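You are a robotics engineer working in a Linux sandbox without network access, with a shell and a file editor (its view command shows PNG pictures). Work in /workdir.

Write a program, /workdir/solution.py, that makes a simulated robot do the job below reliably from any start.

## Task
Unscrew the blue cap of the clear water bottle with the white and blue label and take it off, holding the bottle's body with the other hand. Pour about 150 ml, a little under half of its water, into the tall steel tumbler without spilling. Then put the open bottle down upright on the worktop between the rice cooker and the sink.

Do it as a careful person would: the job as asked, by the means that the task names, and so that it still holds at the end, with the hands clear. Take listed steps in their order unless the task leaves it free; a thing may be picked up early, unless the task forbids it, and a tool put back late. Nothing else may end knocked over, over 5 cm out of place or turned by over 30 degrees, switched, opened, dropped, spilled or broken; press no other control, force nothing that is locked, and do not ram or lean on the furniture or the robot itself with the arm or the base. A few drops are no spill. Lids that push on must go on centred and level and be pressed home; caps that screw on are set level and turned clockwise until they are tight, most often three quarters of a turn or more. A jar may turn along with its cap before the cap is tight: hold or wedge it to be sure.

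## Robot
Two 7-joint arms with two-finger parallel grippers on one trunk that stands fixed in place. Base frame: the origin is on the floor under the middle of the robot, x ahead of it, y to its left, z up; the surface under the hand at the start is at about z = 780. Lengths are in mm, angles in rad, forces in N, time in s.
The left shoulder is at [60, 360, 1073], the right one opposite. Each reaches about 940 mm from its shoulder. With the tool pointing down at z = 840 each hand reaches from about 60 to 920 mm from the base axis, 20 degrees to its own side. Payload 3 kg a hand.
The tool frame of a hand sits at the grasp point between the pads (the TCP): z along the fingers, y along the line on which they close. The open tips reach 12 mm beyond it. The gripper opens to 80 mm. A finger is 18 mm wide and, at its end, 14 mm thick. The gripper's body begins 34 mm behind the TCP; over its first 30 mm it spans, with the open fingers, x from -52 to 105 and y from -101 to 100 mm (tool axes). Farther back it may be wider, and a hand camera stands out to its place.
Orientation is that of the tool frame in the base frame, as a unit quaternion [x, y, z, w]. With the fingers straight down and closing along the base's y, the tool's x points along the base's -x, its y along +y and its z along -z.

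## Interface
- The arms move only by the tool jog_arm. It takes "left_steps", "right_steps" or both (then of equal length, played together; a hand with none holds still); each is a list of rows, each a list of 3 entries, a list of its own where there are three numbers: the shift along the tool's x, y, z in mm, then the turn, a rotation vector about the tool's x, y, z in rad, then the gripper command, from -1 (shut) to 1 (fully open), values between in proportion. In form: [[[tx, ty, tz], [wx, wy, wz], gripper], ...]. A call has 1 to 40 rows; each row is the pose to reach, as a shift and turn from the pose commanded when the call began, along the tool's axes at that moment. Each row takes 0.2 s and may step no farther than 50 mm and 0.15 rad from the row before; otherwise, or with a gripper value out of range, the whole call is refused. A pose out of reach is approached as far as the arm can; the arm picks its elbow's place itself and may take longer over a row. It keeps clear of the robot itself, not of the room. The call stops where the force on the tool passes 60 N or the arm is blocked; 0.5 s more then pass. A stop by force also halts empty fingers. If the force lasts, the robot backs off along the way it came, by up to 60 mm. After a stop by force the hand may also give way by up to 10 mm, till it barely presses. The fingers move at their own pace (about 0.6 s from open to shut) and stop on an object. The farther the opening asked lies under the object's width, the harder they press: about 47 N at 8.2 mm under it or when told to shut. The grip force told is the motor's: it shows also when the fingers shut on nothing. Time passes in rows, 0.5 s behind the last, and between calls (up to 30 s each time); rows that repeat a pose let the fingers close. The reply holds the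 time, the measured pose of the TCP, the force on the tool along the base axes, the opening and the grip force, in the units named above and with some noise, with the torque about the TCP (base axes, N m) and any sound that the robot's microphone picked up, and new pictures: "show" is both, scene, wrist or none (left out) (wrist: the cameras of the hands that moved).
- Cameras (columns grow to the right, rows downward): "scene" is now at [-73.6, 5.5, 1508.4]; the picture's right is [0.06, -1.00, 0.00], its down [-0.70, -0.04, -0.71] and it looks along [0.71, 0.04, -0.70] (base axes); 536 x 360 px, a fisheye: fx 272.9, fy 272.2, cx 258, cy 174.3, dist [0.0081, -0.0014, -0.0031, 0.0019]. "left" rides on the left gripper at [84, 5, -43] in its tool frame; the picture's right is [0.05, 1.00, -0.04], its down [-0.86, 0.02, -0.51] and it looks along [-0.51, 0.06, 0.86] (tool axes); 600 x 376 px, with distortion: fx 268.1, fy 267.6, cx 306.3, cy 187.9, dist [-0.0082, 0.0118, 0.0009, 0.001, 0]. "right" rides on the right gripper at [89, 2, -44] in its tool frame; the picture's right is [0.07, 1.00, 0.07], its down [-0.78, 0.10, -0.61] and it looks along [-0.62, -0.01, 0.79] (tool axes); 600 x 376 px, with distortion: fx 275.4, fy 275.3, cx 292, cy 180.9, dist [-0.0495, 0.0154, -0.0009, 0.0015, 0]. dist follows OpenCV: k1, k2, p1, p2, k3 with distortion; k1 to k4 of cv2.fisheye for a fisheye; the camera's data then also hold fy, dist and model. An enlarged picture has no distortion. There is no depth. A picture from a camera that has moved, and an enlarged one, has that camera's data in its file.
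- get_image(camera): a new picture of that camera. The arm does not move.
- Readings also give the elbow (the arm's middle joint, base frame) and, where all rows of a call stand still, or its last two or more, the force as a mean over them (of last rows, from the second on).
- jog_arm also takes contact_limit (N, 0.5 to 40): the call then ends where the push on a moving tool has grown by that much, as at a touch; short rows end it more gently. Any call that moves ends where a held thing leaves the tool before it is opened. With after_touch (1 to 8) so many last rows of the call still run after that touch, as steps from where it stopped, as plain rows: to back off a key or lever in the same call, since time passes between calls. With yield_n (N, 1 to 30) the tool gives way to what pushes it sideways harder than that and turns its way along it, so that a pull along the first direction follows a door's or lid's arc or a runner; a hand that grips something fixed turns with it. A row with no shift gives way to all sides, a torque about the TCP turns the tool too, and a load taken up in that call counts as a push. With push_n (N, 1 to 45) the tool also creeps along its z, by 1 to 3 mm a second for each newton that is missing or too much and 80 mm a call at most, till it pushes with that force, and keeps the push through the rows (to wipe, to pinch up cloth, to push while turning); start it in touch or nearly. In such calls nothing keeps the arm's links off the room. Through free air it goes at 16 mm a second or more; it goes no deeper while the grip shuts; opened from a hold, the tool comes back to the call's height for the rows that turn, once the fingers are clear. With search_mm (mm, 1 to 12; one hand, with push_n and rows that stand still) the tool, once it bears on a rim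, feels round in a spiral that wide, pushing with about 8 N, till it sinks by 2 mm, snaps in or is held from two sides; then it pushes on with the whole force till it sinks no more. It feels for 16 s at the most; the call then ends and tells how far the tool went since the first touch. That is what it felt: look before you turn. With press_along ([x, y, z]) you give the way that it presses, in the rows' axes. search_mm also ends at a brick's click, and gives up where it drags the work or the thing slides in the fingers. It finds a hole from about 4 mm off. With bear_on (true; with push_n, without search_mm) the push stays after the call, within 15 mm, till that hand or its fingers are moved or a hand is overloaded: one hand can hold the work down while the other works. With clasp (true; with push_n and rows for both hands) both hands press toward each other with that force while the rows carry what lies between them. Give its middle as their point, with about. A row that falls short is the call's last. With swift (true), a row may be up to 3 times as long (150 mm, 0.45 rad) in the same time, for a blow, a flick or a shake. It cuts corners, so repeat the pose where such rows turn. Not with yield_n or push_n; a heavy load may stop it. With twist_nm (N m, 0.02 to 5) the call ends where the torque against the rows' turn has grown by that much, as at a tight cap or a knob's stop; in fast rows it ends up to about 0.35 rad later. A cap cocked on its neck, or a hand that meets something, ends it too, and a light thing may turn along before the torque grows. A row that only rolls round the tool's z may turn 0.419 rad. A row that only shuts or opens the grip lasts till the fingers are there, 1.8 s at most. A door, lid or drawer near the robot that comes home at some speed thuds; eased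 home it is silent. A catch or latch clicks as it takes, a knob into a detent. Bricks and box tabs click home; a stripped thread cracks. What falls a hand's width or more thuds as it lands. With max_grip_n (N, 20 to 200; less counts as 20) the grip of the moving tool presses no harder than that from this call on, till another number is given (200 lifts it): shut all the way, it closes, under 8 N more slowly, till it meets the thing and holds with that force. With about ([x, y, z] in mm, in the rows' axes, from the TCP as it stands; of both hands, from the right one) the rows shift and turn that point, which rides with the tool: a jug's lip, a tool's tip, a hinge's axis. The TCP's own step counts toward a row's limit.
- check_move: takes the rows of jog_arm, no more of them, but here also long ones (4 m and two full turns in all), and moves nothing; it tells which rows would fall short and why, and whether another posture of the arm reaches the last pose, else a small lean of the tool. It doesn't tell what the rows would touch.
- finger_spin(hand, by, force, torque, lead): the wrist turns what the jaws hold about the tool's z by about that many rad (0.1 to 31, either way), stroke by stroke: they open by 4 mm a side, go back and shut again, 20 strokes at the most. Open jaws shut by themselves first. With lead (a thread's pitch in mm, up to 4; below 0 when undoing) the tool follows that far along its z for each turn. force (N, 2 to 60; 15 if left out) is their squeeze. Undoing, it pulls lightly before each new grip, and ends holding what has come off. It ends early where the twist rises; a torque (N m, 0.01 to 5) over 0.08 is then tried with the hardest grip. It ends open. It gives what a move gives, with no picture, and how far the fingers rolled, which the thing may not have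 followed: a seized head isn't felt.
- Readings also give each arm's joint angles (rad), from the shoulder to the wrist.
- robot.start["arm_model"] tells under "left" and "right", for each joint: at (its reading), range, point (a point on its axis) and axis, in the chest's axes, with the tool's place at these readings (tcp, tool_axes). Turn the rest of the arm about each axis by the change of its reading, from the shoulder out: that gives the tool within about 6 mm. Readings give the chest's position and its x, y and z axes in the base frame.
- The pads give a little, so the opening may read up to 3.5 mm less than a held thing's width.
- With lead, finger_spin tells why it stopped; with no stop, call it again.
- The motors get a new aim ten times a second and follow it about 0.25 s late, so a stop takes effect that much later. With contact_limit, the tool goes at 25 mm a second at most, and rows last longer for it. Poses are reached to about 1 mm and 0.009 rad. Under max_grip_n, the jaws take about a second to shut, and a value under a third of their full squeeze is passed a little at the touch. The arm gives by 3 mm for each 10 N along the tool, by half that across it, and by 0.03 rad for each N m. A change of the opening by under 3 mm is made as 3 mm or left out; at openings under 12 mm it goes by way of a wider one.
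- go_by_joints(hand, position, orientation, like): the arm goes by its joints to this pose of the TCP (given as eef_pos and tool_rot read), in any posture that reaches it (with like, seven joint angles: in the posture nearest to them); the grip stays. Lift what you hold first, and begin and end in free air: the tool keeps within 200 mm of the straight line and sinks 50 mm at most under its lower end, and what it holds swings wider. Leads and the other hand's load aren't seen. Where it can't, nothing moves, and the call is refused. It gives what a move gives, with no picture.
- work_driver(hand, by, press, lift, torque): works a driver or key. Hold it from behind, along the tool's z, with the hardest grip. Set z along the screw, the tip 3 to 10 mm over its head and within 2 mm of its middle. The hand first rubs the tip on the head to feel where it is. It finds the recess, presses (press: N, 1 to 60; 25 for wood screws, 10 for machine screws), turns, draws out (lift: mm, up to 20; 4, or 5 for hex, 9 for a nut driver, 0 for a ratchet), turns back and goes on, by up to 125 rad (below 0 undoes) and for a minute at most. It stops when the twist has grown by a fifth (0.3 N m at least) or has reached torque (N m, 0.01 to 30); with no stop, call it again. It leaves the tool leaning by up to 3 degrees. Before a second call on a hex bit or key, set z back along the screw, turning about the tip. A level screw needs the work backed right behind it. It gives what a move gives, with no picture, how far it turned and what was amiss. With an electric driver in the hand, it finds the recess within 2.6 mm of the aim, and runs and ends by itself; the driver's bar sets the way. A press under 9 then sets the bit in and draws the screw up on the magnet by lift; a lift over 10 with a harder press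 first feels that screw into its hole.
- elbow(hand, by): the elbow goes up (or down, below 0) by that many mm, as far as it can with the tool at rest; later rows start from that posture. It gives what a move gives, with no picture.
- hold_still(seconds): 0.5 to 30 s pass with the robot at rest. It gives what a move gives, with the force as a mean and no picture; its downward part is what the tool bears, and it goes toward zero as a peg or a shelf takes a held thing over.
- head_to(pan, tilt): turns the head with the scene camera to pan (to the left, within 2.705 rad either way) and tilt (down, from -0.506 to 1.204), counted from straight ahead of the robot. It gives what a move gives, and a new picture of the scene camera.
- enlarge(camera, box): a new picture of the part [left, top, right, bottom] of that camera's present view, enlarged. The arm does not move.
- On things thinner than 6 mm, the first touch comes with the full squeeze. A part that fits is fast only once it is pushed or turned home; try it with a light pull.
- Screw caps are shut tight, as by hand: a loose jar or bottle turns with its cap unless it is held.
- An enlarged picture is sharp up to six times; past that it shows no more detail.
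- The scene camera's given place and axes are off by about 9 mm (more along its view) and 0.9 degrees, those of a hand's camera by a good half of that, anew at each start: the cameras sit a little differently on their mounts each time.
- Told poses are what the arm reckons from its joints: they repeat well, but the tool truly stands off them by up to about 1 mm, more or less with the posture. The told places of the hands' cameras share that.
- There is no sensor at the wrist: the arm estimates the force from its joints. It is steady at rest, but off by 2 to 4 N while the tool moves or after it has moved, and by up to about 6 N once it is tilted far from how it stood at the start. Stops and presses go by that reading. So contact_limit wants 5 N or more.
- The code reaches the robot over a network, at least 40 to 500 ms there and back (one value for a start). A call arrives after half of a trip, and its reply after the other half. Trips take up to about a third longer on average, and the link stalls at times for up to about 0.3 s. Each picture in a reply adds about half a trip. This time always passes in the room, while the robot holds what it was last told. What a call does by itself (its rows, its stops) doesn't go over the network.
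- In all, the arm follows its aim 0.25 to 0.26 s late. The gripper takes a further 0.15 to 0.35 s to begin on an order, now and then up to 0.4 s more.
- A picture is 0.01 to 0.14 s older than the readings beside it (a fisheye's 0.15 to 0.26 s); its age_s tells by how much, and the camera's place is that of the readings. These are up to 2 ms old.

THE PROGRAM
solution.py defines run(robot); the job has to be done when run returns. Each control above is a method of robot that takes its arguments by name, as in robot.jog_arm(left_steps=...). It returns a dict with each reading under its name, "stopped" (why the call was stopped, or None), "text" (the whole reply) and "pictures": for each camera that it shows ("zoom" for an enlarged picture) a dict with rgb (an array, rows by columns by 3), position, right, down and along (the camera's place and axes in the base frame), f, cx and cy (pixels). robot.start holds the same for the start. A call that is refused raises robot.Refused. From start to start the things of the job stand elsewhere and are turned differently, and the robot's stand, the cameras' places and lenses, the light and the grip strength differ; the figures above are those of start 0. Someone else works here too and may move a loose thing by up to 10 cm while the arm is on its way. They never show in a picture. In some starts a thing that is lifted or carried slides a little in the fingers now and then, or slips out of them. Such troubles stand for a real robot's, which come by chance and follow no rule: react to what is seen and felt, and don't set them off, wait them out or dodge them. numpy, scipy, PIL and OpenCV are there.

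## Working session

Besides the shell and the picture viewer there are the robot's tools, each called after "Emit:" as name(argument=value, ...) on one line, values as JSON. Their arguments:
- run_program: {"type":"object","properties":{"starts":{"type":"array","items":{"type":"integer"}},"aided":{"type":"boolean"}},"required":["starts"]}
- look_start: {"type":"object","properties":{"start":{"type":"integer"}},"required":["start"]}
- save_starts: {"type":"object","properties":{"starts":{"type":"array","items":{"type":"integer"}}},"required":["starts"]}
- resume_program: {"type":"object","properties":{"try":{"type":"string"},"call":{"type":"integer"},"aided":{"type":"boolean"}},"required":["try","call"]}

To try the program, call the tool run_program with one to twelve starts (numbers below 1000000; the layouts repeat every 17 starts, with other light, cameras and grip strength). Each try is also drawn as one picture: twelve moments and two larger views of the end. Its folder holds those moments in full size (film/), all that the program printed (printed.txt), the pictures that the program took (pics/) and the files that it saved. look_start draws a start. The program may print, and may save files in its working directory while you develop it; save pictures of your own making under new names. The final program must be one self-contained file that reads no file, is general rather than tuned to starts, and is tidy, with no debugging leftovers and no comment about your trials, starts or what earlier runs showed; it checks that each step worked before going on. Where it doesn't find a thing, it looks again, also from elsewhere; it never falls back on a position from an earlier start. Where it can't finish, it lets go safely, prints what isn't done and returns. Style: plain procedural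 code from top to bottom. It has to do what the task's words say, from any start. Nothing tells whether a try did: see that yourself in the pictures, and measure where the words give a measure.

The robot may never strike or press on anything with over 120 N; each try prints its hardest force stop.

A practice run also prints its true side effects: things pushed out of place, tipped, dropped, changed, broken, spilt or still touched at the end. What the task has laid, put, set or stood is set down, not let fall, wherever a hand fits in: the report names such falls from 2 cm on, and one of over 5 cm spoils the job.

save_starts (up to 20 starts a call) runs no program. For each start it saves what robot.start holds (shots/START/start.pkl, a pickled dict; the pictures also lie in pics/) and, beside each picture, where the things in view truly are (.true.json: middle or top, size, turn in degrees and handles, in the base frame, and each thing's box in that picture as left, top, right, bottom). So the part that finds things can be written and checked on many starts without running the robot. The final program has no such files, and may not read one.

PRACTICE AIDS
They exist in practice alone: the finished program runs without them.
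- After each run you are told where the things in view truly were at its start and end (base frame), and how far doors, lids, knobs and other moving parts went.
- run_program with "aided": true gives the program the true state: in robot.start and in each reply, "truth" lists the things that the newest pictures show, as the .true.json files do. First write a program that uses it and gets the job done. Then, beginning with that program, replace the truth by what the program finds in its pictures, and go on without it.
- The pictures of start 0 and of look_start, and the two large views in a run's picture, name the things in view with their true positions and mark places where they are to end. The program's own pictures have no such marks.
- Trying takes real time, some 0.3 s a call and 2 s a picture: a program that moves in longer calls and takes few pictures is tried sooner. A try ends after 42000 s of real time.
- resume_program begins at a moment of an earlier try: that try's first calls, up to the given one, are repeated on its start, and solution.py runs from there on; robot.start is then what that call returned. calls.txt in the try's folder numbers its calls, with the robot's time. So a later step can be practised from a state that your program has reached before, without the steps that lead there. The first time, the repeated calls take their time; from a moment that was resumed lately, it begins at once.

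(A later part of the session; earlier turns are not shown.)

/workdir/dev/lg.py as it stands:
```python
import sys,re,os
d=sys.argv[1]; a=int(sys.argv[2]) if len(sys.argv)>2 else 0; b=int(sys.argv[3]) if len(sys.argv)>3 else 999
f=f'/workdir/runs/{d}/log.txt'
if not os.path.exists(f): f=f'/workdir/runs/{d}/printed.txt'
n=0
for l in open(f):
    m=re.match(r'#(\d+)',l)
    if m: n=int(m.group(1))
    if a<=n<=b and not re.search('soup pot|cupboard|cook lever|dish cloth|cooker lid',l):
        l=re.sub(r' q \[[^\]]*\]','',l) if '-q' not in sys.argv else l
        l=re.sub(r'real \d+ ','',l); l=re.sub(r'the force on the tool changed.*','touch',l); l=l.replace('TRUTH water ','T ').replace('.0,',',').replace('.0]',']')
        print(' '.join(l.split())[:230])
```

```bash
cd /workdir; grep -l "leant" runs/018*/log.txt; grep "thud\|leant" runs/018*/log.txt | cut -c1-260; grep "cling\|between" runs/018*/log.txt; for s in 104 ; do echo == $s; python3 dev/lg.py 018_start$s | grep -v "look\|-> err\|tilts" | cut -c1-200; done
```

```text
runs/018_start104/log.txt:#69 jog_arm left rows 12 t=93.3 real 6 [790.8, 56.6, 983.9] q [ 0.39  0.85  0.    1.03  0.    1.16 -0.01] F [-0.8, -0.8, 0.6] w 7.5 0.0 ['heard: thud', 'stopped in row 7 (left hand): the held thing left the tool; the commanded pose is
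runs/018_start103/log.txt:   between [array([483., 306., 777.]), array([-70., 899., 777.])]
runs/018_start103/log.txt:   cling 6383 0.46561178129406233
runs/018_start104/log.txt:   between [array([ 501., -233.,  785.]), array([1014.,  406.,  785.])]
runs/018_start115/log.txt:   between [array([ 555., -143.,  772.]), array([612., 665., 772.])]
runs/018_start115/log.txt:   cling 9059 0.9917209405011591
runs/018_start115/log.txt:   cling 7290 0.4901234567901235
runs/018_start118/log.txt:   between [array([ 540., -143.,  777.]), array([564., 647., 777.])]
runs/018_start118/log.txt:   cling 7857 0.9935089728904162
runs/018_start118/log.txt:   cling 8125 0.5227076923076923
runs/018_start120/log.txt:   between [array([480., 308., 778.]), array([-73., 900., 778.])]
runs/018_start120/log.txt:   cling 8568 0.42553688141923435
runs/018_start123/log.txt:   between [array([548., -66., 775.]), array([527., 744., 775.])]
runs/018_start123/log.txt:   cling 7366 0.4727124626663046
runs/018_start124/log.txt:   between [array([ 517., -131.,  785.]), array([581., 676., 785.])]
runs/018_start124/log.txt:   cling 8864 0.5131994584837545
runs/018_start125/log.txt:   between [array([565., -39., 780.]), array([514., 740., 780.])]
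runs/018_start125/log.txt:   cling 7509 0.4830203755493408
runs/018_start126/log.txt:   between [array([ 548., -120.,  774.]), array([596., 669., 774.])]
runs/018_start126/log.txt:   cling 8964 0.4908522980812137
runs/018_start127/log.txt:   between [array([559., -70., 772.]), array([515., 709., 772.])]
runs/018_start127/log.txt:   cling 7923 0.4858008330177963
runs/018_start128/log.txt:   between [array([533., -34., 780.]), array([561., 765., 780.])]
runs/018_start128/log.txt:   cling 9046 0.503095290736237
runs/018_start136/log.txt:   between [array([ 545., -177.,  782.]), array([634., 608., 782.])]
runs/018_start136/log.txt:   cling 6221 0.484809516154959
== 104
T bottle [700, -249, 890] tilt 0 yaw 65.0
TRUTH steel tumbler [925, -148, 881] tilt 0 yaw -35.0
T bottle cap [700, -249, 990] tilt 0 yaw 65.0
between [array([ 501., -233., 785.]), array([1014., 406., 785.])]
#16 jog_arm right rows 7 t=7.1 [680.5, -254.9, 1107.6] F [-1.8, -1.6, -1.1] w 80.1 0.0
#21 jog_arm right rows 5 t=10.1 [681.2, -255.6, 1107.6] F [-1.4, -1.7, -2.2] w 80.1 0.0
#26 jog_arm right rows 6 t=13.2 [681.2, -255.4, 1107.8] F [-1.6, -3.3, -1.5] w 80.1 0.1
choose watch [ 0.4 110. ] ease 0.50 best 0.50
#31 jog_arm left rows 13 t=18.1 [686.7, 123.5, 1184.8] F [1.4, 0.2, 0] w 80.1 0.1
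swing_in [0.75 0.5 ] 0.5 0.5 [ 0.82 0.74 -0.43 2.03 -1.95 1.14 -0.26]
#32 go_by_joints right rows 0 t=21.4 [574.3, -167.3, 1135.6] F [-0.5, 0.2, 2.1] w 80.1 0.1
choose grip the bottle [0.] ease 0.50 best 0.50
#41 jog_arm right rows 6 t=25.9 [629.9, -202.1, 985.1] F [-1.1, 0.4, 2.6] w 80.1 0.1
#44 jog_arm right rows 4 t=28.1 [637.7, -207.5, 864.7] F [-1.2, -1.4, 1] w 80.1 0.0
#47 jog_arm right rows 5 t=30.4 [698.1, -246.9, 866.2] F [-3.2, -1.4, 3.2] w 80.1 0.0
water_line [ 13.5 -10.1 121.5] 0.005 [ -0.1 0.1 132.7] 0.05
#49 jog_arm right rows 2 t=33.1 [698.3, -246.9, 866.1] F [-2.7, -1.7, 3.5] w 57.1 45.0
T bottle [701, -248, 890] tilt 0 yaw 66.0
T bottle cap [701, -248, 990] tilt 0 yaw 66.0
water_line [ 14.7 -8.9 121.1] 0.003 [ 2. -0.2 131.2] 0.04
held [-80.8 0. 2.8] squint [-0. -0.2 1.9] level 131.2 ml 364
#51 jog_arm right rows 3 t=35.2 [698.1, -246.8, 895.7] F [-1.2, 0, -4.7] w 57.1 43.8
T bottle [700, -248, 920] tilt 0 yaw 66.0
T bottle cap [701, -248, 1019] tilt 0 yaw 66.0
#52 hold_still left rows 0 t=36.9 [686.5, 123.3, 1184.7] F [0.9, -1.3, -1] w 80.1 0.1
T bottle cap [700, -248, 1020] tilt 0 yaw 66.0
water_line [ 10.6 -7.1 122.5] 0.003 [ -0. 0.1 131.3] 0.041
gauge [-80.7 -0.2 2.8] seat [0. 0. 0.1] level 131.2 poured 0
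choose bring the bottle nearer [60. 0.21 0.75 0. ] ease 0.50 best 0.50
#54 jog_arm right rows 7 t=39.9 [652.8, -136.2, 896.1] F [-1.3, -0.5, -1.2] w 57.1 43.8
T bottle [655, -137, 920] tilt 0 yaw 76.0
T bottle cap [655, -137, 1020] tilt 0 yaw 76.0
#55 hold_still left rows 0 t=41.6 [686.5, 123.3, 1184.8] F [0.8, -1.4, -0.5] w 80.1 0.0
water_line [ 14.1 -7.4 121.1] 0.003 [ 0.3 -0. 131. ] 0.042
gauge [-80.9 0.2 3.1] seat [ 0. 0. -0.1] level 131.2 poured 0
#57 jog_arm right rows 2 t=43.3 [650.3, -133.4, 885.1] F [-0.9, -0.1, -0.6] w 57.1 44.0
T bottle [652, -134, 909] tilt 1 yaw 77.0
T bottle cap [650, -133, 1009] tilt 1 yaw 77.0
#58 jog_arm right rows 14 t=46.1 [651.7, -133.7, 866.7] F [-1.7, 0.5, -1.9] w 57.1 43.8 ["stopped in row 10 (right hand): touch
T bottle [654, -134, 891] tilt 2 yaw 76.0
T bottle cap [652, -133, 990] tilt 2 yaw 76.0
#59 jog_arm left rows 8 t=48.5 [650.3, -131.9, 1072.1] F [0.2, -0.1, -0.8] w 80.1 0.1
T bottle [654, -135, 891] tilt 2 yaw 76.0
T bottle cap [651, -134, 990] tilt 2 yaw 76.0
T bottle cap [651, -133, 990] tilt 2 yaw 76.0
#62 jog_arm left rows 6 t=51.2 [650, -132, 1072.2] F [0.4, -0.6, -2.2] w 80.1 0.1
T bottle [653, -135, 891] tilt 2 yaw 76.0
T bottle [654, -135, 891] tilt 2 yaw 76.0
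#65 jog_arm left rows 5 t=53.5 [651.6, -133.1, 998] F [0.7, 0.2, 1.7] w 52.0 0.0
T bottle [653, -135, 891] tilt 2 yaw 76.0
#66 finger_spin left rows 0 t=87.1 [651.7, -133.2, 1007.7] F [-0.1, 1, -2.3] w 32.0 21.8 ['fingers rolled: -7.156', 'strokes: 3', 'stopped: it has come off its thread and is still held']
T bottle [654, -135, 891] tilt 2 yaw 76.0
T bottle cap [652, -133, 1000] tilt 2 yaw 126.0
#67 jog_arm left rows 6 t=89.0 [649.8, -132.2, 1082.2] F [-0.1, 1.2, -2.1] w 32.0 26.3
T bottle cap [650, -132, 1074] tilt 2 yaw 126.0
#68 jog_arm left rows 5 t=90.7 [650.3, -131.4, 1082.3] F [-0.5, 0.1, -0.5] w 32.0 26.1
T bottle [653, -135, 891] tilt 2 yaw 76.0
T bottle cap [651, -132, 1074] tilt 2 yaw 28.0
choose set the cap down [60. 0.51 0.1 0. ] ease 0.42 best 0.50
#69 jog_arm left rows 12 t=93.3 [790.8, 56.6, 983.9] F [-0.8, -0.8, 0.6] w 7.5 0.0 ['heard: thud', 'stopped in row 7 (left hand): the held thing left the tool; the commanded pose is now the measured o
T bottle [654, -135, 891] tilt 2 yaw 76.0
T bottle cap [837, -10, 794] tilt 0 yaw 2.0
Letting go: the left hand did not get where it should (stopped in row 7 (left hand): the held thing left the tool; the commanded pose is now the measured one).
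#70 jog_arm left rows 2 t=95.2 [790.7, 56.5, 984.2] F [-0.5, -0.7, -0.9] w 80.1 0.1
#71 jog_arm left rows 5 t=96.9 [784, 59.7, 1057.6] F [0.7, -0.4, -2] w 80.1 0.1
T bottle [654, -135, 892] tilt 2 yaw 76.0
#74 jog_arm right rows 3 t=98.8 [652.8, -136, 896.8] F [-0.8, 0.9, -4] w 57.0 44.0
T bottle [655, -137, 921] tilt 0 yaw 76.0
#75 hold_still left rows 0 t=100.5 [784.1, 59.7, 1057.8] F [0.7, -0.8, -1.8] w 80.1 0.1
water_line [ 13.7 -4.9 121.7] 0.003 [ -0.4 0.2 131.1] 0.042
gauge [-81. -0.3 2.5] seat [0. 0. 0.2] level 131.2 poured 0
choose stand the bottle down [115. 0.5 0.6] ease 0.50 best 0.50
#77 jog_arm right rows 13 t=104.6 [845.1, 14.6, 897.2] F [0.1, 0.5, -4.7] w 56.8 42.4
T bottle [848, 14, 921] tilt 0 yaw 92.0
#78 hold_still left rows 0 t=106.3 [784.1, 59.8, 1057.8] F [0, 0.7, -1.5] w 80.1 0.0
water_line [ 14.4 -2.6 121.8] 0.005 [ -0.2 -0.1 131.1] 0.041
gauge [-81.1 -0.2 2.7] seat [0. 0. 0.2] level 131.2 poured 0
#80 jog_arm right rows 2 t=108.0 [844.8, 15.4, 884.8] F [-1.6, -0.5, -3.5] w 56.8 42.3
T bottle [847, 15, 909] tilt 0 yaw 92.0
#81 jog_arm right rows 14 t=109.5 [844.8, 15, 882.5] F [-0.7, -0.5, -2.7] w 56.8 42.4 ["stopped in row 4 (right hand): touch
T bottle [847, 15, 906] tilt 0 yaw 92.0
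#82 jog_arm right rows 13 t=111.1 [845.1, 15.5, 882.5] F [-0.6, 0, 1] w 56.8 41.9 ["stopped in row 5 (right hand): touch
T bottle [848, 15, 906] tilt 1 yaw 92.0
#83 jog_arm right rows 15 t=117.2 [844.5, 15.9, 882.8] F [0.4, -0.4, -0.4] w 80.1 0.0
T bottle [845, 6, 890] tilt 0 yaw 97.0
T bottle cap [805, -70, 794] tilt 0 yaw 3.0
#84 jog_arm right rows 6 t=119.1 [770.2, 26.6, 882.4] F [0.4, 0.1, 0.5] w 80.1 0.0
#85 jog_arm right rows 5 t=121.0 [713.4, 36.4, 1044.9] F [0.4, -1.1, 1.9] w 80.1 0.1
choose watch [ 0.4 110. ] ease 0.17 best 0.24
#92 jog_arm left rows 8 t=125.1 [729.3, 343.9, 1185.2] F [1, -0.1, -1.8] w 80.1 0.1
choose grip the bottle [0.] ease 0.50 best 0.50
#102 jog_arm right rows 8 t=130.2 [762.6, 19.4, 985.2] F [-1.9, -1.3, 3.7] w 80.1 0.1
#105 jog_arm right rows 4 t=132.3 [771.7, 17.4, 865.7] F [-0.8, -0.8, 2.7] w 80.1 0.1
#108 jog_arm right rows 5 t=134.6 [843.4, 6.9, 865.2] F [-0.2, 0.9, 0.2] w 80.1 0.0
water_line [ 11.6 -1.3 123.6] 0.008 [ -0.3 -0. 132.5] 0.052
#110 jog_arm right rows 2 t=137.2 [843.3, 6.5, 865.6] F [-0.4, 1.1, 0.9] w 56.3 43.3
water_line [ 15.2 -1.8 121.6] 0.007 [ 1. 0.2 131. ] 0.04
held [-80.1 0. 3.5] squint [0. 0. 0.5] level 131.0 ml 364
choose watch [ 0.4 110. ] ease 0.50 best 0.50
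#112 jog_arm left rows 2 t=138.9 [723.5, 273.3, 1184.9] F [1.4, 1.1, -0.7] w 80.1 0.0
#115 jog_arm right rows 3 t=140.8 [843.4, 6.4, 895] F [-0.1, -0.6, -4.5] w 56.3 43.6
T bottle [845, 6, 919] tilt 0 yaw 97.0
#116 hold_still left rows 0 t=142.6 [723.8, 273.6, 1184.8] F [1.3, 0.8, -0.3] w 80.1 0.1
water_line [ 17.5 -3.2 119.2] 0.005 [ -1. 0.2 130.3] 0.041
gauge [-80.8 0.1 2.4] seat [ 0. 0. -0.] level 131.0 poured 0
choose pour [0.75 1.25] ease 0.42 best 0.50
#118 jog_arm right rows 17 t=147.3 [680.8, -232.1, 1076.5] F [-0.1, 0.4, -2] w 56.3 43.3
T bottle [682, -233, 1101] tilt 0 yaw 77.0
#119 hold_still left rows 0 t=149.1 [724, 273.6, 1184.9] F [1.2, 0.4, -0.4] w 80.1 0.1
water_line [ 14.5 -9.2 121.4] 0.007 [ 0.6 -0.1 131.6] 0.039
gauge [-80.2 0.2 2.8] seat [ 0. 0. -0.1] level 131.0 poured 0
#125 jog_arm right rows 10 t=153.6 [799.3, -259.2, 1017.1] F [-0.9, 0.9, -0.6] w 56.3 43.7
T bottle [814, -248, 1033] tilt 49 yaw 89.0
T bottle [814, -248, 1032] tilt 49 yaw 89.0
T bottle [814, -248, 1033] tilt 49 yaw 89.0
#128 jog_arm right rows 5 t=155.9 [814.5, -245, 981.5] F [0.3, 0.4, -2.4] w 56.3 43.8
T bottle [832, -231, 990] tilt 69 yaw 104.0
#129 jog_arm right rows 39 t=164.4 [813.5, -246.4, 985] F [1.5, 0.5, -2.1] w 56.3 43.7
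T bottle [831, -232, 994] tilt 67 yaw 103.0
#130 jog_arm right rows 15 t=168.1 [681.1, -232.2, 1075.2] F [-0.5, 0.6, -2.8] w 56.1 43.5
T bottle [683, -234, 1100] tilt 1 yaw 76.0
#131 hold_still left rows 0 t=169.8 [724, 273.8, 1185] F [0.2, 0.2, -0.4] w 80.1 0.1
T bottle [683, -234, 1099] tilt 1 yaw 76.0
water_line [ 2.7 -1.9 117.5] 0.218 [ 0.4 -0.8 118.7] 0.036
depth 41.75 0.076 0.044
gauge [-82.6 -0.1 6.5] seat [0. 0. 0.1] level 78.2 poured 150
choose stand the bottle down [115. 0.5 0.6] ease 0.50 best 0.50
#135 jog_arm right rows 15 t=174.8 [840.5, 14.9, 1075.3] F [0.2, -0.6, -2.3] w 56.1 43.5
T bottle [843, 14, 1100] tilt 0 yaw 96.0
#136 hold_still left rows 0 t=176.5 [724, 273.8, 1185] F [1.4, 0.2, 0.9] w 80.1 0.1
T bottle [842, 14, 1100] tilt 0 yaw 96.0
water_line [ -0. -0.5 119.9] 0.213 [ -2.3 -0.2 121.2] 0.038
depth 41.75 0.127 0.035
gauge [-82.7 -0.2 6.2] seat [0. 0. 0.2] level 78.2 poured 150
#138 jog_arm right rows 10 t=179.7 [842.2, 15.2, 886.7] F [1.1, 0.2, -2] w 56.1 43.1
T bottle [844, 15, 911] tilt 1 yaw 96.0
#139 jog_arm right rows 14 t=182.6 [841.1, 15.2, 866.1] F [0.6, -0.3, 2.8] w 56.1 43.2 ["stopped in row 11 (right hand): touch
T bottle [843, 15, 890] tilt 1 yaw 96.0
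#140 jog_arm right rows 15 t=187.7 [841.1, 15, 866.1] F [-1.2, -0.5, 1.3] w 80.1 0.0
T bottle [843, 15, 890] tilt 0 yaw 96.0
#141 jog_arm right rows 5 t=189.4 [767.5, 26.9, 865.7] F [2.9, -0.6, -0.6] w 80.1 0.1
#142 jog_arm right rows 5 t=191.2 [713.9, 36.2, 1045.6] F [0.4, -0.7, 1.9] w 80.1 0.0
Done: poured about 150 ml.
```

```bash
cd /workdir && for s in 115 103; do echo == $s; python3 dev/lg.py 018_start$s 45 112 | grep -v "look\|-> err\|tilts\|hold_still\|T bottle cap" | cut -c1-170; done
```

```text
== 115
#47 jog_arm left rows 5 t=33.7 [702.1, -72, 856.3] F [0.1, 3.2, -4] w 80.1 0.2
water_line [ 12.2 3.4 122.8] 0.004 [ -0.2 -0.2 132.3] 0.037
#49 jog_arm left rows 2 t=36.4 [702, -72, 856.5] F [0.2, 3.5, -3.8] w 58.4 20.9
water_line [ 12.5 3.2 122.7] 0.002 [ 1.7 0.6 131.4] 0.032
held [-78.8 0. 3.6] squint [0. 0. 1.1] level 131.4 ml 365
#51 jog_arm right rows 8 t=39.5 [704.4, -70.9, 1065.4] F [0.1, 0.3, 0.8] w 80.1 0.1
#54 jog_arm right rows 6 t=42.4 [704.4, -71.4, 1065.5] F [-0.1, -0.3, 0.2] w 80.1 0.0
#57 jog_arm right rows 5 t=45.0 [705.2, -71.9, 988] F [-0.8, 0, 0.1] w 52.1 0.0
#58 finger_spin right rows 0 t=68.9 [705.1, -72, 997.4] F [-0.1, -0.1, 0] w 31.8 20.9 ['fingers rolled: -7.679', 'strokes: 3', 'stopped: it has come off its thread and is
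#59 jog_arm right rows 6 t=70.9 [705.3, -71.8, 1072.3] F [0.9, -0.9, -0.9] w 31.8 20.9
#60 jog_arm right rows 10 t=73.6 [705.6, -71.6, 1072.8] F [0.3, -0.3, 0.6] w 31.5 20.7
choose set the cap down [60. -0.21 0. -0.6 ] ease -0.05 best 0.05
#61 jog_arm left rows 3 t=76.1 [701.8, -71.8, 888.2] F [2, 3.9, -0.2] w 57.7 20.7
T bottle [705, -71, 881] tilt 0 yaw 174.0
water_line [ 0.1 -1.8 102. ] 0.001 [-0.3 -0.3 99.4] 0.036
gauge [-110.8 -0.8 3.3] seat [0. 0. 0.5] level 131.4 poured 0
water_line [ 8.5 1.7 106.5] 0.001 [ 0.2 -0.9 131.4] 0.036
gauge [-110.8 -0.4 3.3] seat [0. 0. 0.2] level 131.4 poured 0
#66 jog_arm left rows 3 t=82.5 [701.4, -72.8, 905.1] F [1.2, 1.7, -6.1] w 57.7 20.3
T bottle [705, -72, 896] tilt 0 yaw 174.0
#67 jog_arm left rows 13 t=85.0 [702, -72.6, 891.1] F [2.4, 1.7, -6.5] w 57.7 21.2 ["stopped in row 9 (left hand): touch
T bottle [706, -72, 881] tilt 0 yaw 174.0
choose watch [ 0.4 110. ] ease 0.50 best 0.50
#68 jog_arm right rows 8 t=87.4 [655.9, -347.9, 1171.2] F [-1, 0.9, -0.1] w 31.5 21.0
#69 jog_arm left rows 15 t=93.0 [702, -72.4, 891.1] F [1.2, 2.2, -3.6] w 79.8 0.1
T bottle [705, -72, 881] tilt 0 yaw 174.0
#70 jog_arm left rows 6 t=94.9 [628.1, -84.2, 891.2] F [0.5, 1.5, -2.1] w 79.8 0.1
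#71 jog_arm left rows 5 t=96.7 [571.5, -93.1, 1037.6] F [1.1, 2, -4.7] w 79.8 0.0
Letting go: the bottle slid in the fingers.
choose set the cap down [150. 0.69 0. 0. ] ease -1.00 best -0.20
choose set the cap down [150. 0.69 0. 0. ] ease -1.00 best -0.20
choose watch [ 0.4 110. ] ease 0.50 best 0.50
#74 jog_arm right rows 1 t=98.9 [657, -348.7, 1171.8] F [-1.3, -0.5, 0.3] w 31.5 20.8
choose grip the bottle [0.] ease 0.50 best 0.50
#83 jog_arm left rows 8 t=104.6 [621.5, -85.3, 977.1] F [1.8, 2.7, -3.6] w 79.8 0.0
#86 jog_arm left rows 3 t=106.9 [631.4, -83.6, 857.8] F [2.7, 1.7, -4.6] w 79.8 0.1
#89 jog_arm left rows 5 t=109.5 [702.8, -73.8, 857.7] F [0.9, 2.4, -2.4] w 79.8 0.1
water_line [ 14.5 3.7 121.2] 0.004 [ -0.1 -0.1 132.1] 0.035
#91 jog_arm left rows 2 t=112.3 [702.6, -73.3, 857.8] F [1.1, 3.4, -2.6] w 57.7 20.8
T bottle [706, -73, 881] tilt 0 yaw 174.0
water_line [ 11. 1.6 123.2] 0.003 [ 1.7 -0.3 131.2] 0.033
held [-80.2 -0. 2.9] squint [-0. -0.3 1.6] level 131.2 ml 365
choose set the cap down [60. -0.21 0.2 -0.6 ] ease 0.28 best 0.29
#93 jog_arm right rows 11 t=116.2 [601, -318.6, 811.5] F [-0.4, 0.3, -0.1] w 31.5 21.2
T bottle [705, -73, 881] tilt 0 yaw 174.0
#94 jog_arm right rows 13 t=118.5 [601.4, -317.8, 799.3] F [0, -0.3, 0.9] w 31.5 21.3 ["stopped in row 8 (right hand): touch
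#95 jog_arm right rows 8 t=120.0 [601.5, -318.1, 799.2] F [-0.1, 0, -0.2] w 31.5 21.1 ["stopped in row 4 (right hand): touch
#96 jog_arm right rows 2 t=121.5 [601.6, -318, 799.2] F [0, -0.2, -0.5] w 52.5 0.0
#98 jog_arm right rows 2 t=123.1 [601.5, -317.9, 813.7] F [-0.6, -0.1, -0.3] w 52.5 0.1
T bottle [706, -73, 881] tilt 0 yaw 174.0
T bottle [705, -73, 881] tilt 0 yaw 174.0
cling 9059 0.9917209405011591
#101 jog_arm right rows 14 t=127.4 [601.3, -318.9, 799.9] F [-0.7, 0.5, 0] w 52.5 0.0
#103 jog_arm right rows 2 t=129.0 [601.4, -318.1, 814.4] F [-0.5, 0.4, -0.1] w 52.5 0.0
cling 7290 0.4901234567901235
#106 jog_arm right rows 5 t=131.6 [566.4, -318.8, 972] F [0.1, 0.5, -0.5] w 52.5 0.1
choose watch [ 0.4 250. ] ease 0.50 best 0.50
#107 jog_arm right rows 6 t=133.6 [590.5, -331.4, 1171.6] F [-1, 0.2, -0.3] w 80.1 0.2
#110 jog_arm left rows 3 t=135.7 [703, -72.5, 887] F [0.1, 2, -6.7] w 57.7 21.1
T bottle [706, -72, 911] tilt 0 yaw 174.0
T bottle [706, -73, 911] tilt 0 yaw 174.0
water_line [ 15.3 2.8 120.6] 0.004 [ -0.4 -0.8 131.4] 0.035
gauge [-80. -0.6 2.5] seat [0. 0. 0.4] level 131.2 poured 1
choose pour [0.75 1.25] ease 0.43 best 0.50
== 103
#45 jog_arm left rows 4 t=28.8 [508.1, 395.6, 853.6] F [0.1, 0.5, 1.8] w 79.9 0.1
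#48 jog_arm left rows 5 t=31.0 [527.4, 464.7, 853.9] F [-3.9, 1.5, 3] w 79.9 0.1
water_line [ 3.8 13. 122. ] 0.001 [ 0.5 0. 132.1] 0.035
#50 jog_arm left rows 2 t=33.5 [527.6, 464.6, 853.8] F [-3.6, 2.2, 3] w 59.6 43.5
T bottle [528, 468, 878] tilt 0 yaw 75.0
water_line [ 3.2 13.7 121.5] 0.001 [ -0.5 1.1 131.4] 0.034
held [-80.2 0. 3.3] squint [0. 0. 0.6] level 131.4 ml 365
#52 jog_arm left rows 3 t=35.7 [527.6, 464.3, 883.5] F [-2.9, 1.8, -3] w 59.6 43.5
T bottle [528, 468, 908] tilt 1 yaw 75.0
water_line [ 3.3 6.6 105.4] 0.001 [ -1.2 0.2 131.5] 0.035
gauge [-80.1 0.7 2.9] seat [ 0. 0. -0.5] level 131.4 poured 0
choose bring the bottle nearer [60. -0.21 0.45 0.9 ] ease 0.45 best 0.50
#55 jog_arm left rows 16 t=42.0 [639.7, 222.5, 882.6] F [0, -0.8, -4.2] w 59.6 43.6
T bottle [643, 224, 907] tilt 1 yaw 15.0
water_line [ -8.7 7. 106.2] 0.001 [ -0. -1.2 131.5] 0.038
gauge [-80. -0.2 2.4] seat [0. 0. 0.2] level 131.4 poured 0
#58 jog_arm left rows 5 t=45.9 [642.9, 203.1, 876.1] F [0.2, -0.3, -4.3] w 59.6 43.6
T bottle [646, 199, 900] tilt 13 yaw 15.0
#59 jog_arm left rows 14 t=48.7 [642.8, 203.9, 856.2] F [0, 0.5, -4.3] w 59.6 43.3 ["stopped in row 11 (left hand): touch
T bottle [646, 200, 880] tilt 13 yaw 15.0
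#60 jog_arm right rows 5 t=51.2 [650.7, 154.5, 1059.8] F [1.7, -0.8, 0] w 79.9 0.0
#63 jog_arm right rows 6 t=54.3 [650.2, 155.7, 1059] F [1.2, -1.5, 1.7] w 79.9 0.1
#66 jog_arm right rows 5 t=56.5 [648, 175.7, 984.9] F [3.3, -2.4, -1.7] w 51.9 0.1
#67 finger_spin right rows 0 t=81.7 [648.2, 171.4, 993.1] F [1.7, -1.1, -0.6] w 31.6 21.7 ['fingers rolled: -7.505', 'strokes: 3', 'stopped: it has come off its thread an
T bottle [646, 200, 881] tilt 14 yaw 15.0
#68 jog_arm right rows 6 t=83.6 [650.5, 153.9, 1065.9] F [0.8, -1.2, 0.3] w 31.6 26.0
#69 jog_arm right rows 10 t=86.3 [650.7, 154.1, 1065.9] F [0.6, -0.1, 0.1] w 31.5 25.3
choose set the cap down [150. 0.69 0. 0. ] ease -1.00 best -1.00
#70 jog_arm left rows 5 t=88.2 [639.7, 222.8, 888.7] F [0.1, 1.1, -3.5] w 59.6 43.4
T bottle [643, 225, 910] tilt 0 yaw 18.0
water_line [-13.5 -13.5 125.8] 0.006 [ 0.9 0. 127.9] 0.036
gauge [-83.6 0.1 3.3] seat [ 0. 0. -0.1] level 131.4 poured 0
choose stand the bottle down [150. 0.5 1.2] ease 0.42 best 0.44
#73 jog_arm left rows 29 t=97.0 [317.9, 702.6, 887] F [-3.3, 1.4, -2.3] w 59.6 43.3
T bottle [315, 706, 889] tilt 0 yaw 127.0
T bottle [316, 705, 889] tilt 0 yaw 127.0
water_line [ 4. -14.2 129. ] 0.009 [ -1.1 1.4 112.3] 0.03
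gauge [-102.7 0.9 4.5] seat [ 0. 0. -0.6] level 131.4 poured 0
#76 jog_arm left rows 2 t=100.2 [318.4, 701, 894] F [-4.8, 2.2, -1.4] w 59.5 42.6
T bottle [316, 704, 896] tilt 0 yaw 128.0
#77 jog_arm left rows 13 t=102.8 [318.8, 701.7, 876.4] F [-4.3, 2.5, -1.5] w 59.5 43.0 ["stopped in row 9 (left hand): touch
T bottle [317, 705, 879] tilt 1 yaw 128.0
choose watch [ 0.4 110. ] ease 0.50 best 0.50
#78 jog_arm right rows 9 t=105.2 [457.8, 179.1, 1176.8] F [2.4, -0.4, 0.5] w 31.4 25.4
T bottle [316, 705, 878] tilt 1 yaw 128.0
#79 jog_arm left rows 15 t=110.3 [318.4, 701.6, 876.5] F [-5.2, 2.8, 3.5] w 79.7 0.1
T bottle [316, 704, 878] tilt 0 yaw 128.0
#80 jog_arm left rows 5 t=112.0 [359.2, 637.4, 876.3] F [-2.8, 2.9, 1.3] w 79.7 0.0
#81 jog_arm left rows 5 t=113.8 [387.2, 591.5, 1034.1] F [-4.4, 2.7, 1.8] w 79.7 0.1
Letting go: the bottle slid in the fingers.
choose set the cap down [60. -0.21 0.2 0. ] ease 0.44 best 0.44
#84 jog_arm right rows 14 t=118.2 [639.3, 222.1, 807.8] F [-0.1, -1.2, 0.8] w 31.4 25.5
#85 jog_arm right rows 13 t=120.5 [641.3, 222.7, 797.2] F [1.4, -1.5, 1.2] w 31.4 24.8 ["stopped in row 8 (right hand): touch
#86 jog_arm right rows 9 t=122.0 [641, 222.3, 797] F [0.7, -1.8, 1.6] w 31.4 25.1 ["stopped in row 4 (right hand): touch
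#87 jog_arm right rows 2 t=123.5 [641, 222.3, 797] F [0.8, -1.2, 1.4] w 52.4 0.1
#89 jog_arm right rows 2 t=124.8 [641.2, 222.3, 811.6] F [-1.3, -1.1, -1.7] w 52.4 0.2
cling 6383 0.46561178129406233
#92 jog_arm right rows 5 t=127.0 [617.6, 196.4, 968.1] F [-0.5, -1, 0] w 52.4 0.1
choose watch [ 0.4 110. ] ease 0.50 best 0.50
#93 jog_arm right rows 9 t=129.5 [458.9, 178.7, 1178] F [1.5, -0.9, 0.9] w 79.9 0.1
choose grip the bottle [0.] ease 0.50 best 0.50
#99 jog_arm left rows 8 t=133.2 [361.1, 631.5, 974.5] F [-4, 2.6, 2.8] w 79.7 0.1
#102 jog_arm left rows 4 t=135.2 [355.3, 639.8, 853.5] F [-3.3, 3.4, 4.3] w 79.7 0.1
#104 jog_arm left rows 5 t=137.2 [317.9, 701.7, 854.9] F [-5.8, 2.6, 1.8] w 79.7 0.1
water_line [ -2.6 -13.8 127. ] 0.003 [ 0.1 -0. 131.6] 0.038
#106 jog_arm left rows 2 t=139.7 [317.9, 701.5, 854.9] F [-5.6, 2.4, 2.1] w 59.4 43.9
water_line [ -8.7 -14.3 121.9] 0.003 [ -0. 0.7 131. ] 0.035
held [-80.8 -0. 2.9] squint [ 0. -0.3 0.6] level 131.0 ml 365
choose watch [ 0.4 110. ] ease 0.50 best 0.50
#108 jog_arm right rows 4 t=141.8 [558.3, 87, 1177.1] F [1.5, -0.1, 1] w 79.9 0.0
#111 jog_arm left rows 3 t=143.6 [317.9, 701.7, 883.5] F [-4.5, 2.5, -1.8] w 59.4 43.7
T bottle [316, 704, 907] tilt 0 yaw 128.0
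water_line [ -0.5 -14.4 122.1] 0.006 [ 0.3 0.3 131.1] 0.036
gauge [-80.8 -0.7 3. ] seat [0. 0. 0.5] level 131.0 poured 1
choose pour [1.05 1.25] ease 0.43 best 0.45
```

```bash
cd /workdir && for s in 127; do echo == $s; python3 dev/lg.py 018_start$s 45 200 | grep -v "\-> err\|hold_still\|T bottle cap" | cut -c1-170; done
```

```text
== 127
#46 jog_arm left rows 5 t=28.5 [712.9, -1.3, 852.3] F [-3.8, 2.9, 0.4] w 80.0 0.1
water_line [ 12.2 7.3 114.7] 0.0 [ 0.5 0.4 132.5] 0.055
#48 jog_arm left rows 2 t=31.1 [713, -1.6, 852.6] F [-3.8, 2.6, 0.6] w 58.2 36.3
T bottle [715, -1, 876] tilt 0 yaw 175.0
water_line [ 11.6 6.9 116.9] 0.0 [ 1.4 1.3 131.8] 0.052
held [-79.6 0. 2.7] squint [ 0. -0.9 1.2] level 131.8 ml 366
#50 jog_arm right rows 8 t=34.1 [715, 0.1, 1060] F [-0.9, 1.1, -0.1] w 80.0 0.0
look right cap guess [-2. 4. 2.] fit [-0.4 1.4 1.1]
#53 jog_arm right rows 6 t=36.6 [715.3, -1.1, 1060.9] F [0.3, 0, 1.4] w 80.0 0.2
look right cap guess [-8. 1. 2.] fit [0.7 0. 1.4]
#56 jog_arm right rows 5 t=38.9 [714.8, -0.2, 983.9] F [0.9, 0.6, 1.2] w 52.0 0.1
#57 finger_spin right rows 0 t=64.5 [714.6, -1.6, 993.3] F [-1.4, 1.5, 1.3] w 32.0 19.6 ['fingers rolled: -7.679', 'strokes: 3', 'stopped: it has come off its thread and 
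#58 jog_arm right rows 6 t=66.4 [713.9, -1.5, 1068.6] F [-1.4, 0.5, 1.2] w 31.8 24.5
#59 jog_arm right rows 10 t=69.2 [714.4, -1.7, 1068.1] F [-0.2, 0.8, 3.3] w 31.8 24.8
choose set the cap down [60. -0.21 0. -0.6 ] ease -0.49 best -0.25
#60 jog_arm left rows 3 t=70.6 [712, -1.4, 882.7] F [-2.3, 1.1, -5.1] w 58.2 36.0
T bottle [714, -1, 906] tilt 0 yaw 176.0
water_line [10.1 1.8 99.4] -0.0 [ -0.1 -0.4 131.7] 0.053
gauge [-79.7 -0.5 2.4] seat [0. 0. 0.4] level 131.8 poured 0
choose stand the bottle down [115. 0.5 0.6] ease 0.50 best 0.50
#63 jog_arm left rows 17 t=77.0 [649.3, 324.3, 883] F [-1.7, 1, -4.1] w 58.2 36.1
T bottle [651, 326, 906] tilt 1 yaw -167.0
T bottle [651, 326, 905] tilt 1 yaw -167.0
water_line [-12.2 -10.4 101.1] 0.001 [ -0.2 0.9 131.7] 0.053
gauge [-79.7 0.2 2.4] seat [ 0. 0. -0.1] level 131.8 poured 0
#66 jog_arm left rows 2 t=81.1 [649.8, 324.6, 871.1] F [-0.9, 2.8, -3.5] w 59.2 39.3
T bottle [650, 325, 892] tilt 0 yaw -168.0
#67 jog_arm left rows 14 t=83.7 [650.4, 325, 854.3] F [-0.7, 1.9, -2.8] w 59.5 40.0 ["stopped in row 9 (left hand): touch
T bottle [651, 325, 876] tilt 0 yaw -168.0
choose set the cap down [150. 0.09 0. 0. ] ease 0.50 best 0.50
#68 jog_arm right rows 8 t=86.1 [705, 8.7, 804.2] F [-0.9, 1.2, 1.5] w 31.8 25.0
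#69 jog_arm right rows 13 t=88.6 [705.9, 9.1, 788.7] F [0.3, 1.2, 2.7] w 31.8 24.6 ["stopped in row 9 (right hand): touch
#70 jog_arm right rows 2 t=90.1 [704.9, 8.9, 788.5] F [0.9, -0.1, 1.9] w 51.8 0.0
#72 jog_arm right rows 2 t=91.5 [705.7, 9.1, 804.6] F [-0.9, 1.9, 0.9] w 51.8 0.1
cling 7923 0.4858008330177963
#75 jog_arm right rows 5 t=93.7 [705.3, 7.8, 967.6] F [-1.4, 0.4, 2.2] w 51.8 0.1
choose watch [ 0.4 110. ] ease 0.50 best 0.50
#76 jog_arm right rows 8 t=96.0 [716.1, -216.7, 1172.3] F [-0.3, 0.3, -0.7] w 79.8 0.0
look right tumbler guess [ 2. -9. 1.] fit [-0.4 -0.3 1.1]
#79 jog_arm left rows 3 t=97.9 [650.5, 325.2, 884.5] F [-1.1, 2.9, -4.5] w 60.0 42.5
T bottle [651, 325, 906] tilt 0 yaw -168.0
water_line [ 12.1 7. 111.2] -0.0 [ -2.5 -2.1 131. ] 0.058
gauge [-80.5 -0.6 -0.6] seat [0. 0. 0.4] level 131.8 poured 0
choose pour [0.75 1.25] ease 0.39 best 0.50
#82 jog_arm left rows 9 t=102.7 [586.5, 265.1, 1063.7] F [-1.1, 2.6, -3.8] w 60.0 43.0
T bottle [587, 265, 1085] tilt 1 yaw -169.0
T bottle [587, 265, 1085] tilt 0 yaw -169.0
water_line [ 8.5 6.9 115.8] -0.0 [ 0.3 0.5 131.9] 0.058
gauge [-80.3 -0.3 -0.6] seat [0. 0. 0.2] level 131.8 poured 0
look left tumbler guess [ 8. -9. 1.] fit [-1.9 0.9 2.2]
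T bottle [587, 265, 1086] tilt 0 yaw -169.0
T bottle [587, 265, 1086] tilt 1 yaw -169.0
look right tumbler guess [ 2. -9. 1.] fit [-0.6 -0.2 1.2]
#89 jog_arm left rows 10 t=108.9 [703.9, 293.6, 1003.7] F [-1.9, 2.7, -2.9] w 60.0 38.6
T bottle [716, 282, 1017] tilt 50 yaw -159.0
T bottle [716, 283, 1017] tilt 50 yaw -159.0
look right tumbler guess [-8. 1. 1.] fit [-0.7 -0.8 1.5]
tilts [70.9, 72.9, 74.9, 76.4, 77.8, 78.3, 78.8, 79.3, 79.8, 80.3, 80.8, 81.3, 81.8, 82.3, 82.8, 83.3, 83.8, 84.3, 84.8, 85.3, 85.8, 86.3, 86.9, 87.4, 87.9, 88.4, 88.9, 8
#92 jog_arm left rows 5 t=111.2 [719.6, 280, 968.4] F [-1.3, 1.5, -2.8] w 60.0 38.5
T bottle [735, 267, 976] tilt 68 yaw -147.0
#93 jog_arm left rows 38 t=119.5 [717.8, 281.1, 972] F [-0.2, 1.6, -4.1] w 60.2 39.0
T bottle [733, 268, 980] tilt 67 yaw -148.0
#94 jog_arm left rows 14 t=123.0 [586, 264.9, 1062.7] F [-0.3, 0.9, -2.7] w 60.2 39.7
T bottle [586, 265, 1084] tilt 0 yaw -170.0
water_line [ -0.4 -0.1 119.7] 0.194 [ -2. -0.9 121. ] 0.048
depth 33.5 0.112 0.045
gauge [-80.7 0. -0.3] seat [ 0. 0. -0.] level 86.5 poured 128
choose pour [0.75 1.25] ease 0.39 best 0.48
#97 jog_arm left rows 2 t=126.5 [586.1, 264.7, 1064.3] F [-0.5, 2, -3.4] w 60.2 39.2
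T bottle [586, 265, 1086] tilt 0 yaw -170.0
water_line [ -0.2 -0.3 120.1] 0.194 [ -1.2 -0.9 121.1] 0.048
depth 33.5 0.104 0.046
gauge [-80.6 -0.3 -0.6] seat [0. 0. 0.2] level 86.5 poured 128
look left tumbler guess [ 4. -11. 1.] fit [-1.7 1.1 2.4]
look right tumbler guess [ 4. -3. 1.] fit [-0.5 -0.2 1.2]
#104 jog_arm left rows 10 t=132.7 [702.6, 293.9, 1003.1] F [-2.7, 1.4, -2] w 60.2 39.4
T bottle [715, 283, 1017] tilt 50 yaw -158.0
T bottle [715, 283, 1016] tilt 50 yaw -158.0
look right tumbler guess [-0. -3. 1.] fit [-0.7 -0.6 1.5]
tilts [77.8, 79.8, 81.8, 83.3, 84.6, 84.9, 85.2, 85.5, 85.8, 86.1, 86.3, 86.6, 86.9, 87.2, 87.5, 87.8, 87.8, 87.8, 87.8, 87.8, 85.8, 83.8, 81.8, 79.8, 77.8, 75.8, 73.8] c
#107 jog_arm left rows 5 t=135.0 [722.8, 277.3, 966.4] F [-2.1, 2.3, -1.2] w 60.2 39.6
T bottle [738, 263, 972] tilt 75 yaw -143.0
#108 jog_arm left rows 27 t=141.1 [722.2, 276.3, 966.5] F [-2, 1.3, -1.9] w 60.2 39.4
T bottle [738, 263, 972] tilt 74 yaw -144.0
#109 jog_arm left rows 16 t=145.0 [585.9, 265.7, 1063.1] F [-2.6, 1.6, -1.7] w 60.2 40.0
T bottle [586, 266, 1084] tilt 0 yaw -169.0
T bottle [587, 266, 1085] tilt 0 yaw -169.0
water_line [ 0.1 0. 119.8] 0.192 [ -0.6 -0.3 120.6] 0.047
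depth 41.5 0.114 0.041
gauge [-80.7 -0.2 -1.1] seat [0. 0. 0.1] level 78.5 poured 151
look right tumbler guess [-4. -3. 1.] fit [-0.5 -0.1 1.3]
choose stand the bottle down [150. 0.5 0.6] ease 0.47 best 0.47
#114 jog_arm left rows 7 t=150.0 [688.5, 328.5, 1063.6] F [-2.2, 2, -1.8] w 60.2 39.5
T bottle [689, 329, 1085] tilt 0 yaw -168.0
T bottle [688, 328, 1085] tilt 0 yaw -168.0
water_line [ 0.5 0.3 119.8] 0.191 [ -0.4 -0.2 120.7] 0.048
depth 41.5 0.12 0.046
gauge [-81. -0.3 -0.7] seat [0. 0. 0.2] level 78.5 poured 151
#117 jog_arm left rows 10 t=155.0 [688.3, 328.8, 871.7] F [-0.5, 2.3, -0.9] w 60.2 40.4
T bottle [688, 329, 893] tilt 0 yaw -168.0
#118 jog_arm left rows 14 t=157.7 [688.7, 328, 854] F [-1.3, 2.2, 2.1] w 60.2 40.2 ["stopped in row 10 (left hand): touch
T bottle [689, 328, 876] tilt 0 yaw -168.0
#119 jog_arm left rows 15 t=161.3 [687.8, 327.9, 854.5] F [-0.7, 1.8, 2] w 80.0 0.0
T bottle [680, 334, 876] tilt 0 yaw -175.0
#120 jog_arm left rows 6 t=163.2 [624.1, 288, 854.3] F [-1.6, 1.6, -0.6] w 80.0 0.0
T bottle [619, 297, 876] tilt 0 yaw -167.0
#121 jog_arm left rows 5 t=164.9 [572.7, 257.5, 1033] F [-1.3, 1.8, -0.2] w 80.0 0.0
T bottle [592, 294, 876] tilt 1 yaw -146.0
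T bottle [593, 296, 876] tilt 1 yaw -146.0
look left ring guess [ 2. -0. 1.] fit [-1.6 -1.2 5.7]
choose watch [ 0.4 110. ] ease 0.50 best 0.50
#124 jog_arm right rows 5 t=167.3 [651.3, -45.1, 1172] F [-1.2, -2.8, 1] w 79.8 0.0
T bottle [594, 295, 876] tilt 0 yaw -145.0
T bottle [593, 296, 876] tilt 1 yaw -146.0
T bottle [594, 296, 876] tilt 1 yaw -146.0
look left ring guess [-2. -0. 3.] fit [ 1.3 -1. 4.1]
T bottle [592, 294, 876] tilt 1 yaw -146.0
T bottle [594, 296, 876] tilt 1 yaw -146.0
look right ring guess [ 2. -9. 3.] fit [-2.8 4.1 -2.3]
T bottle [592, 294, 876] tilt 1 yaw -146.0
T bottle [592, 295, 876] tilt 1 yaw -145.0
look right tumbler guess [-6. -9. 1.] fit [-0.6 -1.6 2.3]
T bottle [591, 295, 876] tilt 1 yaw -145.0
look left tumbler not seen
choose grip the bottle [0.45] ease 0.50 best 0.50
#132 jog_arm left rows 9 t=171.9 [547.9, 223.4, 974.4] F [-1.5, 1.5, 2.1] w 80.0 0.0
T bottle [594, 296, 876] tilt 0 yaw -146.0
T bottle [595, 293, 876] tilt 1 yaw -146.0
T bottle [595, 297, 876] tilt 1 yaw -146.0
look left ring guess [-3. -6. 2.] fit [-3.7 -4.8 1.6]
#135 jog_arm left rows 4 t=173.9 [552.7, 230.4, 853.6] F [-0.8, 1, 3.2] w 80.0 0.0
T bottle [593, 296, 876] tilt 1 yaw -147.0
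T bottle [594, 293, 876] tilt 1 yaw -147.0
T bottle [594, 296, 876] tilt 1 yaw -147.0
look right ring guess [-0. -2. 2.] fit [-2.6 -4.3 1.3]
#138 jog_arm left rows 5 t=176.2 [593, 292.3, 854.2] F [-1.4, 1.1, 1.5] w 80.0 0.0
T bottle [594, 295, 876] tilt 0 yaw -147.0
T bottle [592, 294, 876] tilt 1 yaw -147.0
water_line [ -1.2 0.3 118.6] 0.177 [ -2.2 -0.8 119.6] 0.045
depth 9.25 0.041 0.033
#140 jog_arm left rows 2 t=178.9 [592.6, 292.4, 854.5] F [-2.4, 2.3, 3.5] w 59.2 34.8
T bottle [594, 295, 876] tilt 0 yaw -147.0
water_line [ 1.9 2.2 116.5] 0.182 [ 0.3 -0.4 117.6] 0.046
depth 45.25 0.06 0.037
held [-80.3 -0. 2.3] squint [0. 0.2 2.7] level 74.8 ml 366
look right tumbler guess [-10. 0. 1.] fit [-0.4 -1.6 2.2]
#144 jog_arm left rows 3 t=181.5 [592.4, 291.9, 884.8] F [-3.1, 2, -1.9] w 59.0 34.5
T bottle [594, 294, 906] tilt 1 yaw -147.0
T bottle [594, 295, 905] tilt 0 yaw -147.0
water_line [ 0.1 -0.1 116.1] 0.186 [ -1.9 -2.9 117.5] 0.046
depth 42.75 0.102 0.053
gauge [-84.2 -0.3 2.3] seat [0. 0. 0.2] level 77.2 poured 154
choose stand the bottle down [150. 0.5 0.6] ease 0.50 best 0.50
#147 jog_arm left rows 8 t=186.1 [685.6, 326.6, 886.9] F [-2.4, 1.3, -1.6] w 58.5 36.5
T bottle [686, 327, 908] tilt 1 yaw -169.0
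water_line [ -1.6 -0.9 119.8] 0.182 [ -4.7 -2.8 121.4] 0.046
depth 42.5 0.089 0.044
gauge [-84.5 1. 0.5] seat [ 0. 0. -0.6] level 77.5 poured 154
#150 jog_arm left rows 2 t=189.4 [686.2, 327.3, 875.8] F [-2.1, 2.2, -0.7] w 58.5 36.2
T bottle [687, 327, 896] tilt 1 yaw -169.0
#151 jog_arm left rows 14 t=192.2 [686.8, 327.1, 855.2] F [-1.6, 2.2, 2] w 58.5 36.7 ["stopped in row 11 (left hand): touch
T bottle [687, 327, 876] tilt 1 yaw -169.0
#152 jog_arm left rows 15 t=196.5 [686.8, 327, 855.3] F [-1.5, 2.2, 2.5] w 79.5 0.0
T bottle [687, 329, 876] tilt 0 yaw -169.0
#153 jog_arm left rows 6 t=198.4 [622.5, 288.6, 855.6] F [-0.5, 1.8, 1.5] w 79.5 0.0
#154 jog_arm left rows 5 t=200.1 [571.7, 256.5, 1032.6] F [-1, 2.8, -0.7] w 79.5 0.0
look left ring guess [0. 1. 1.] fit [-0.7 -0.5 1.7]
Done: poured about 154 ml.
```

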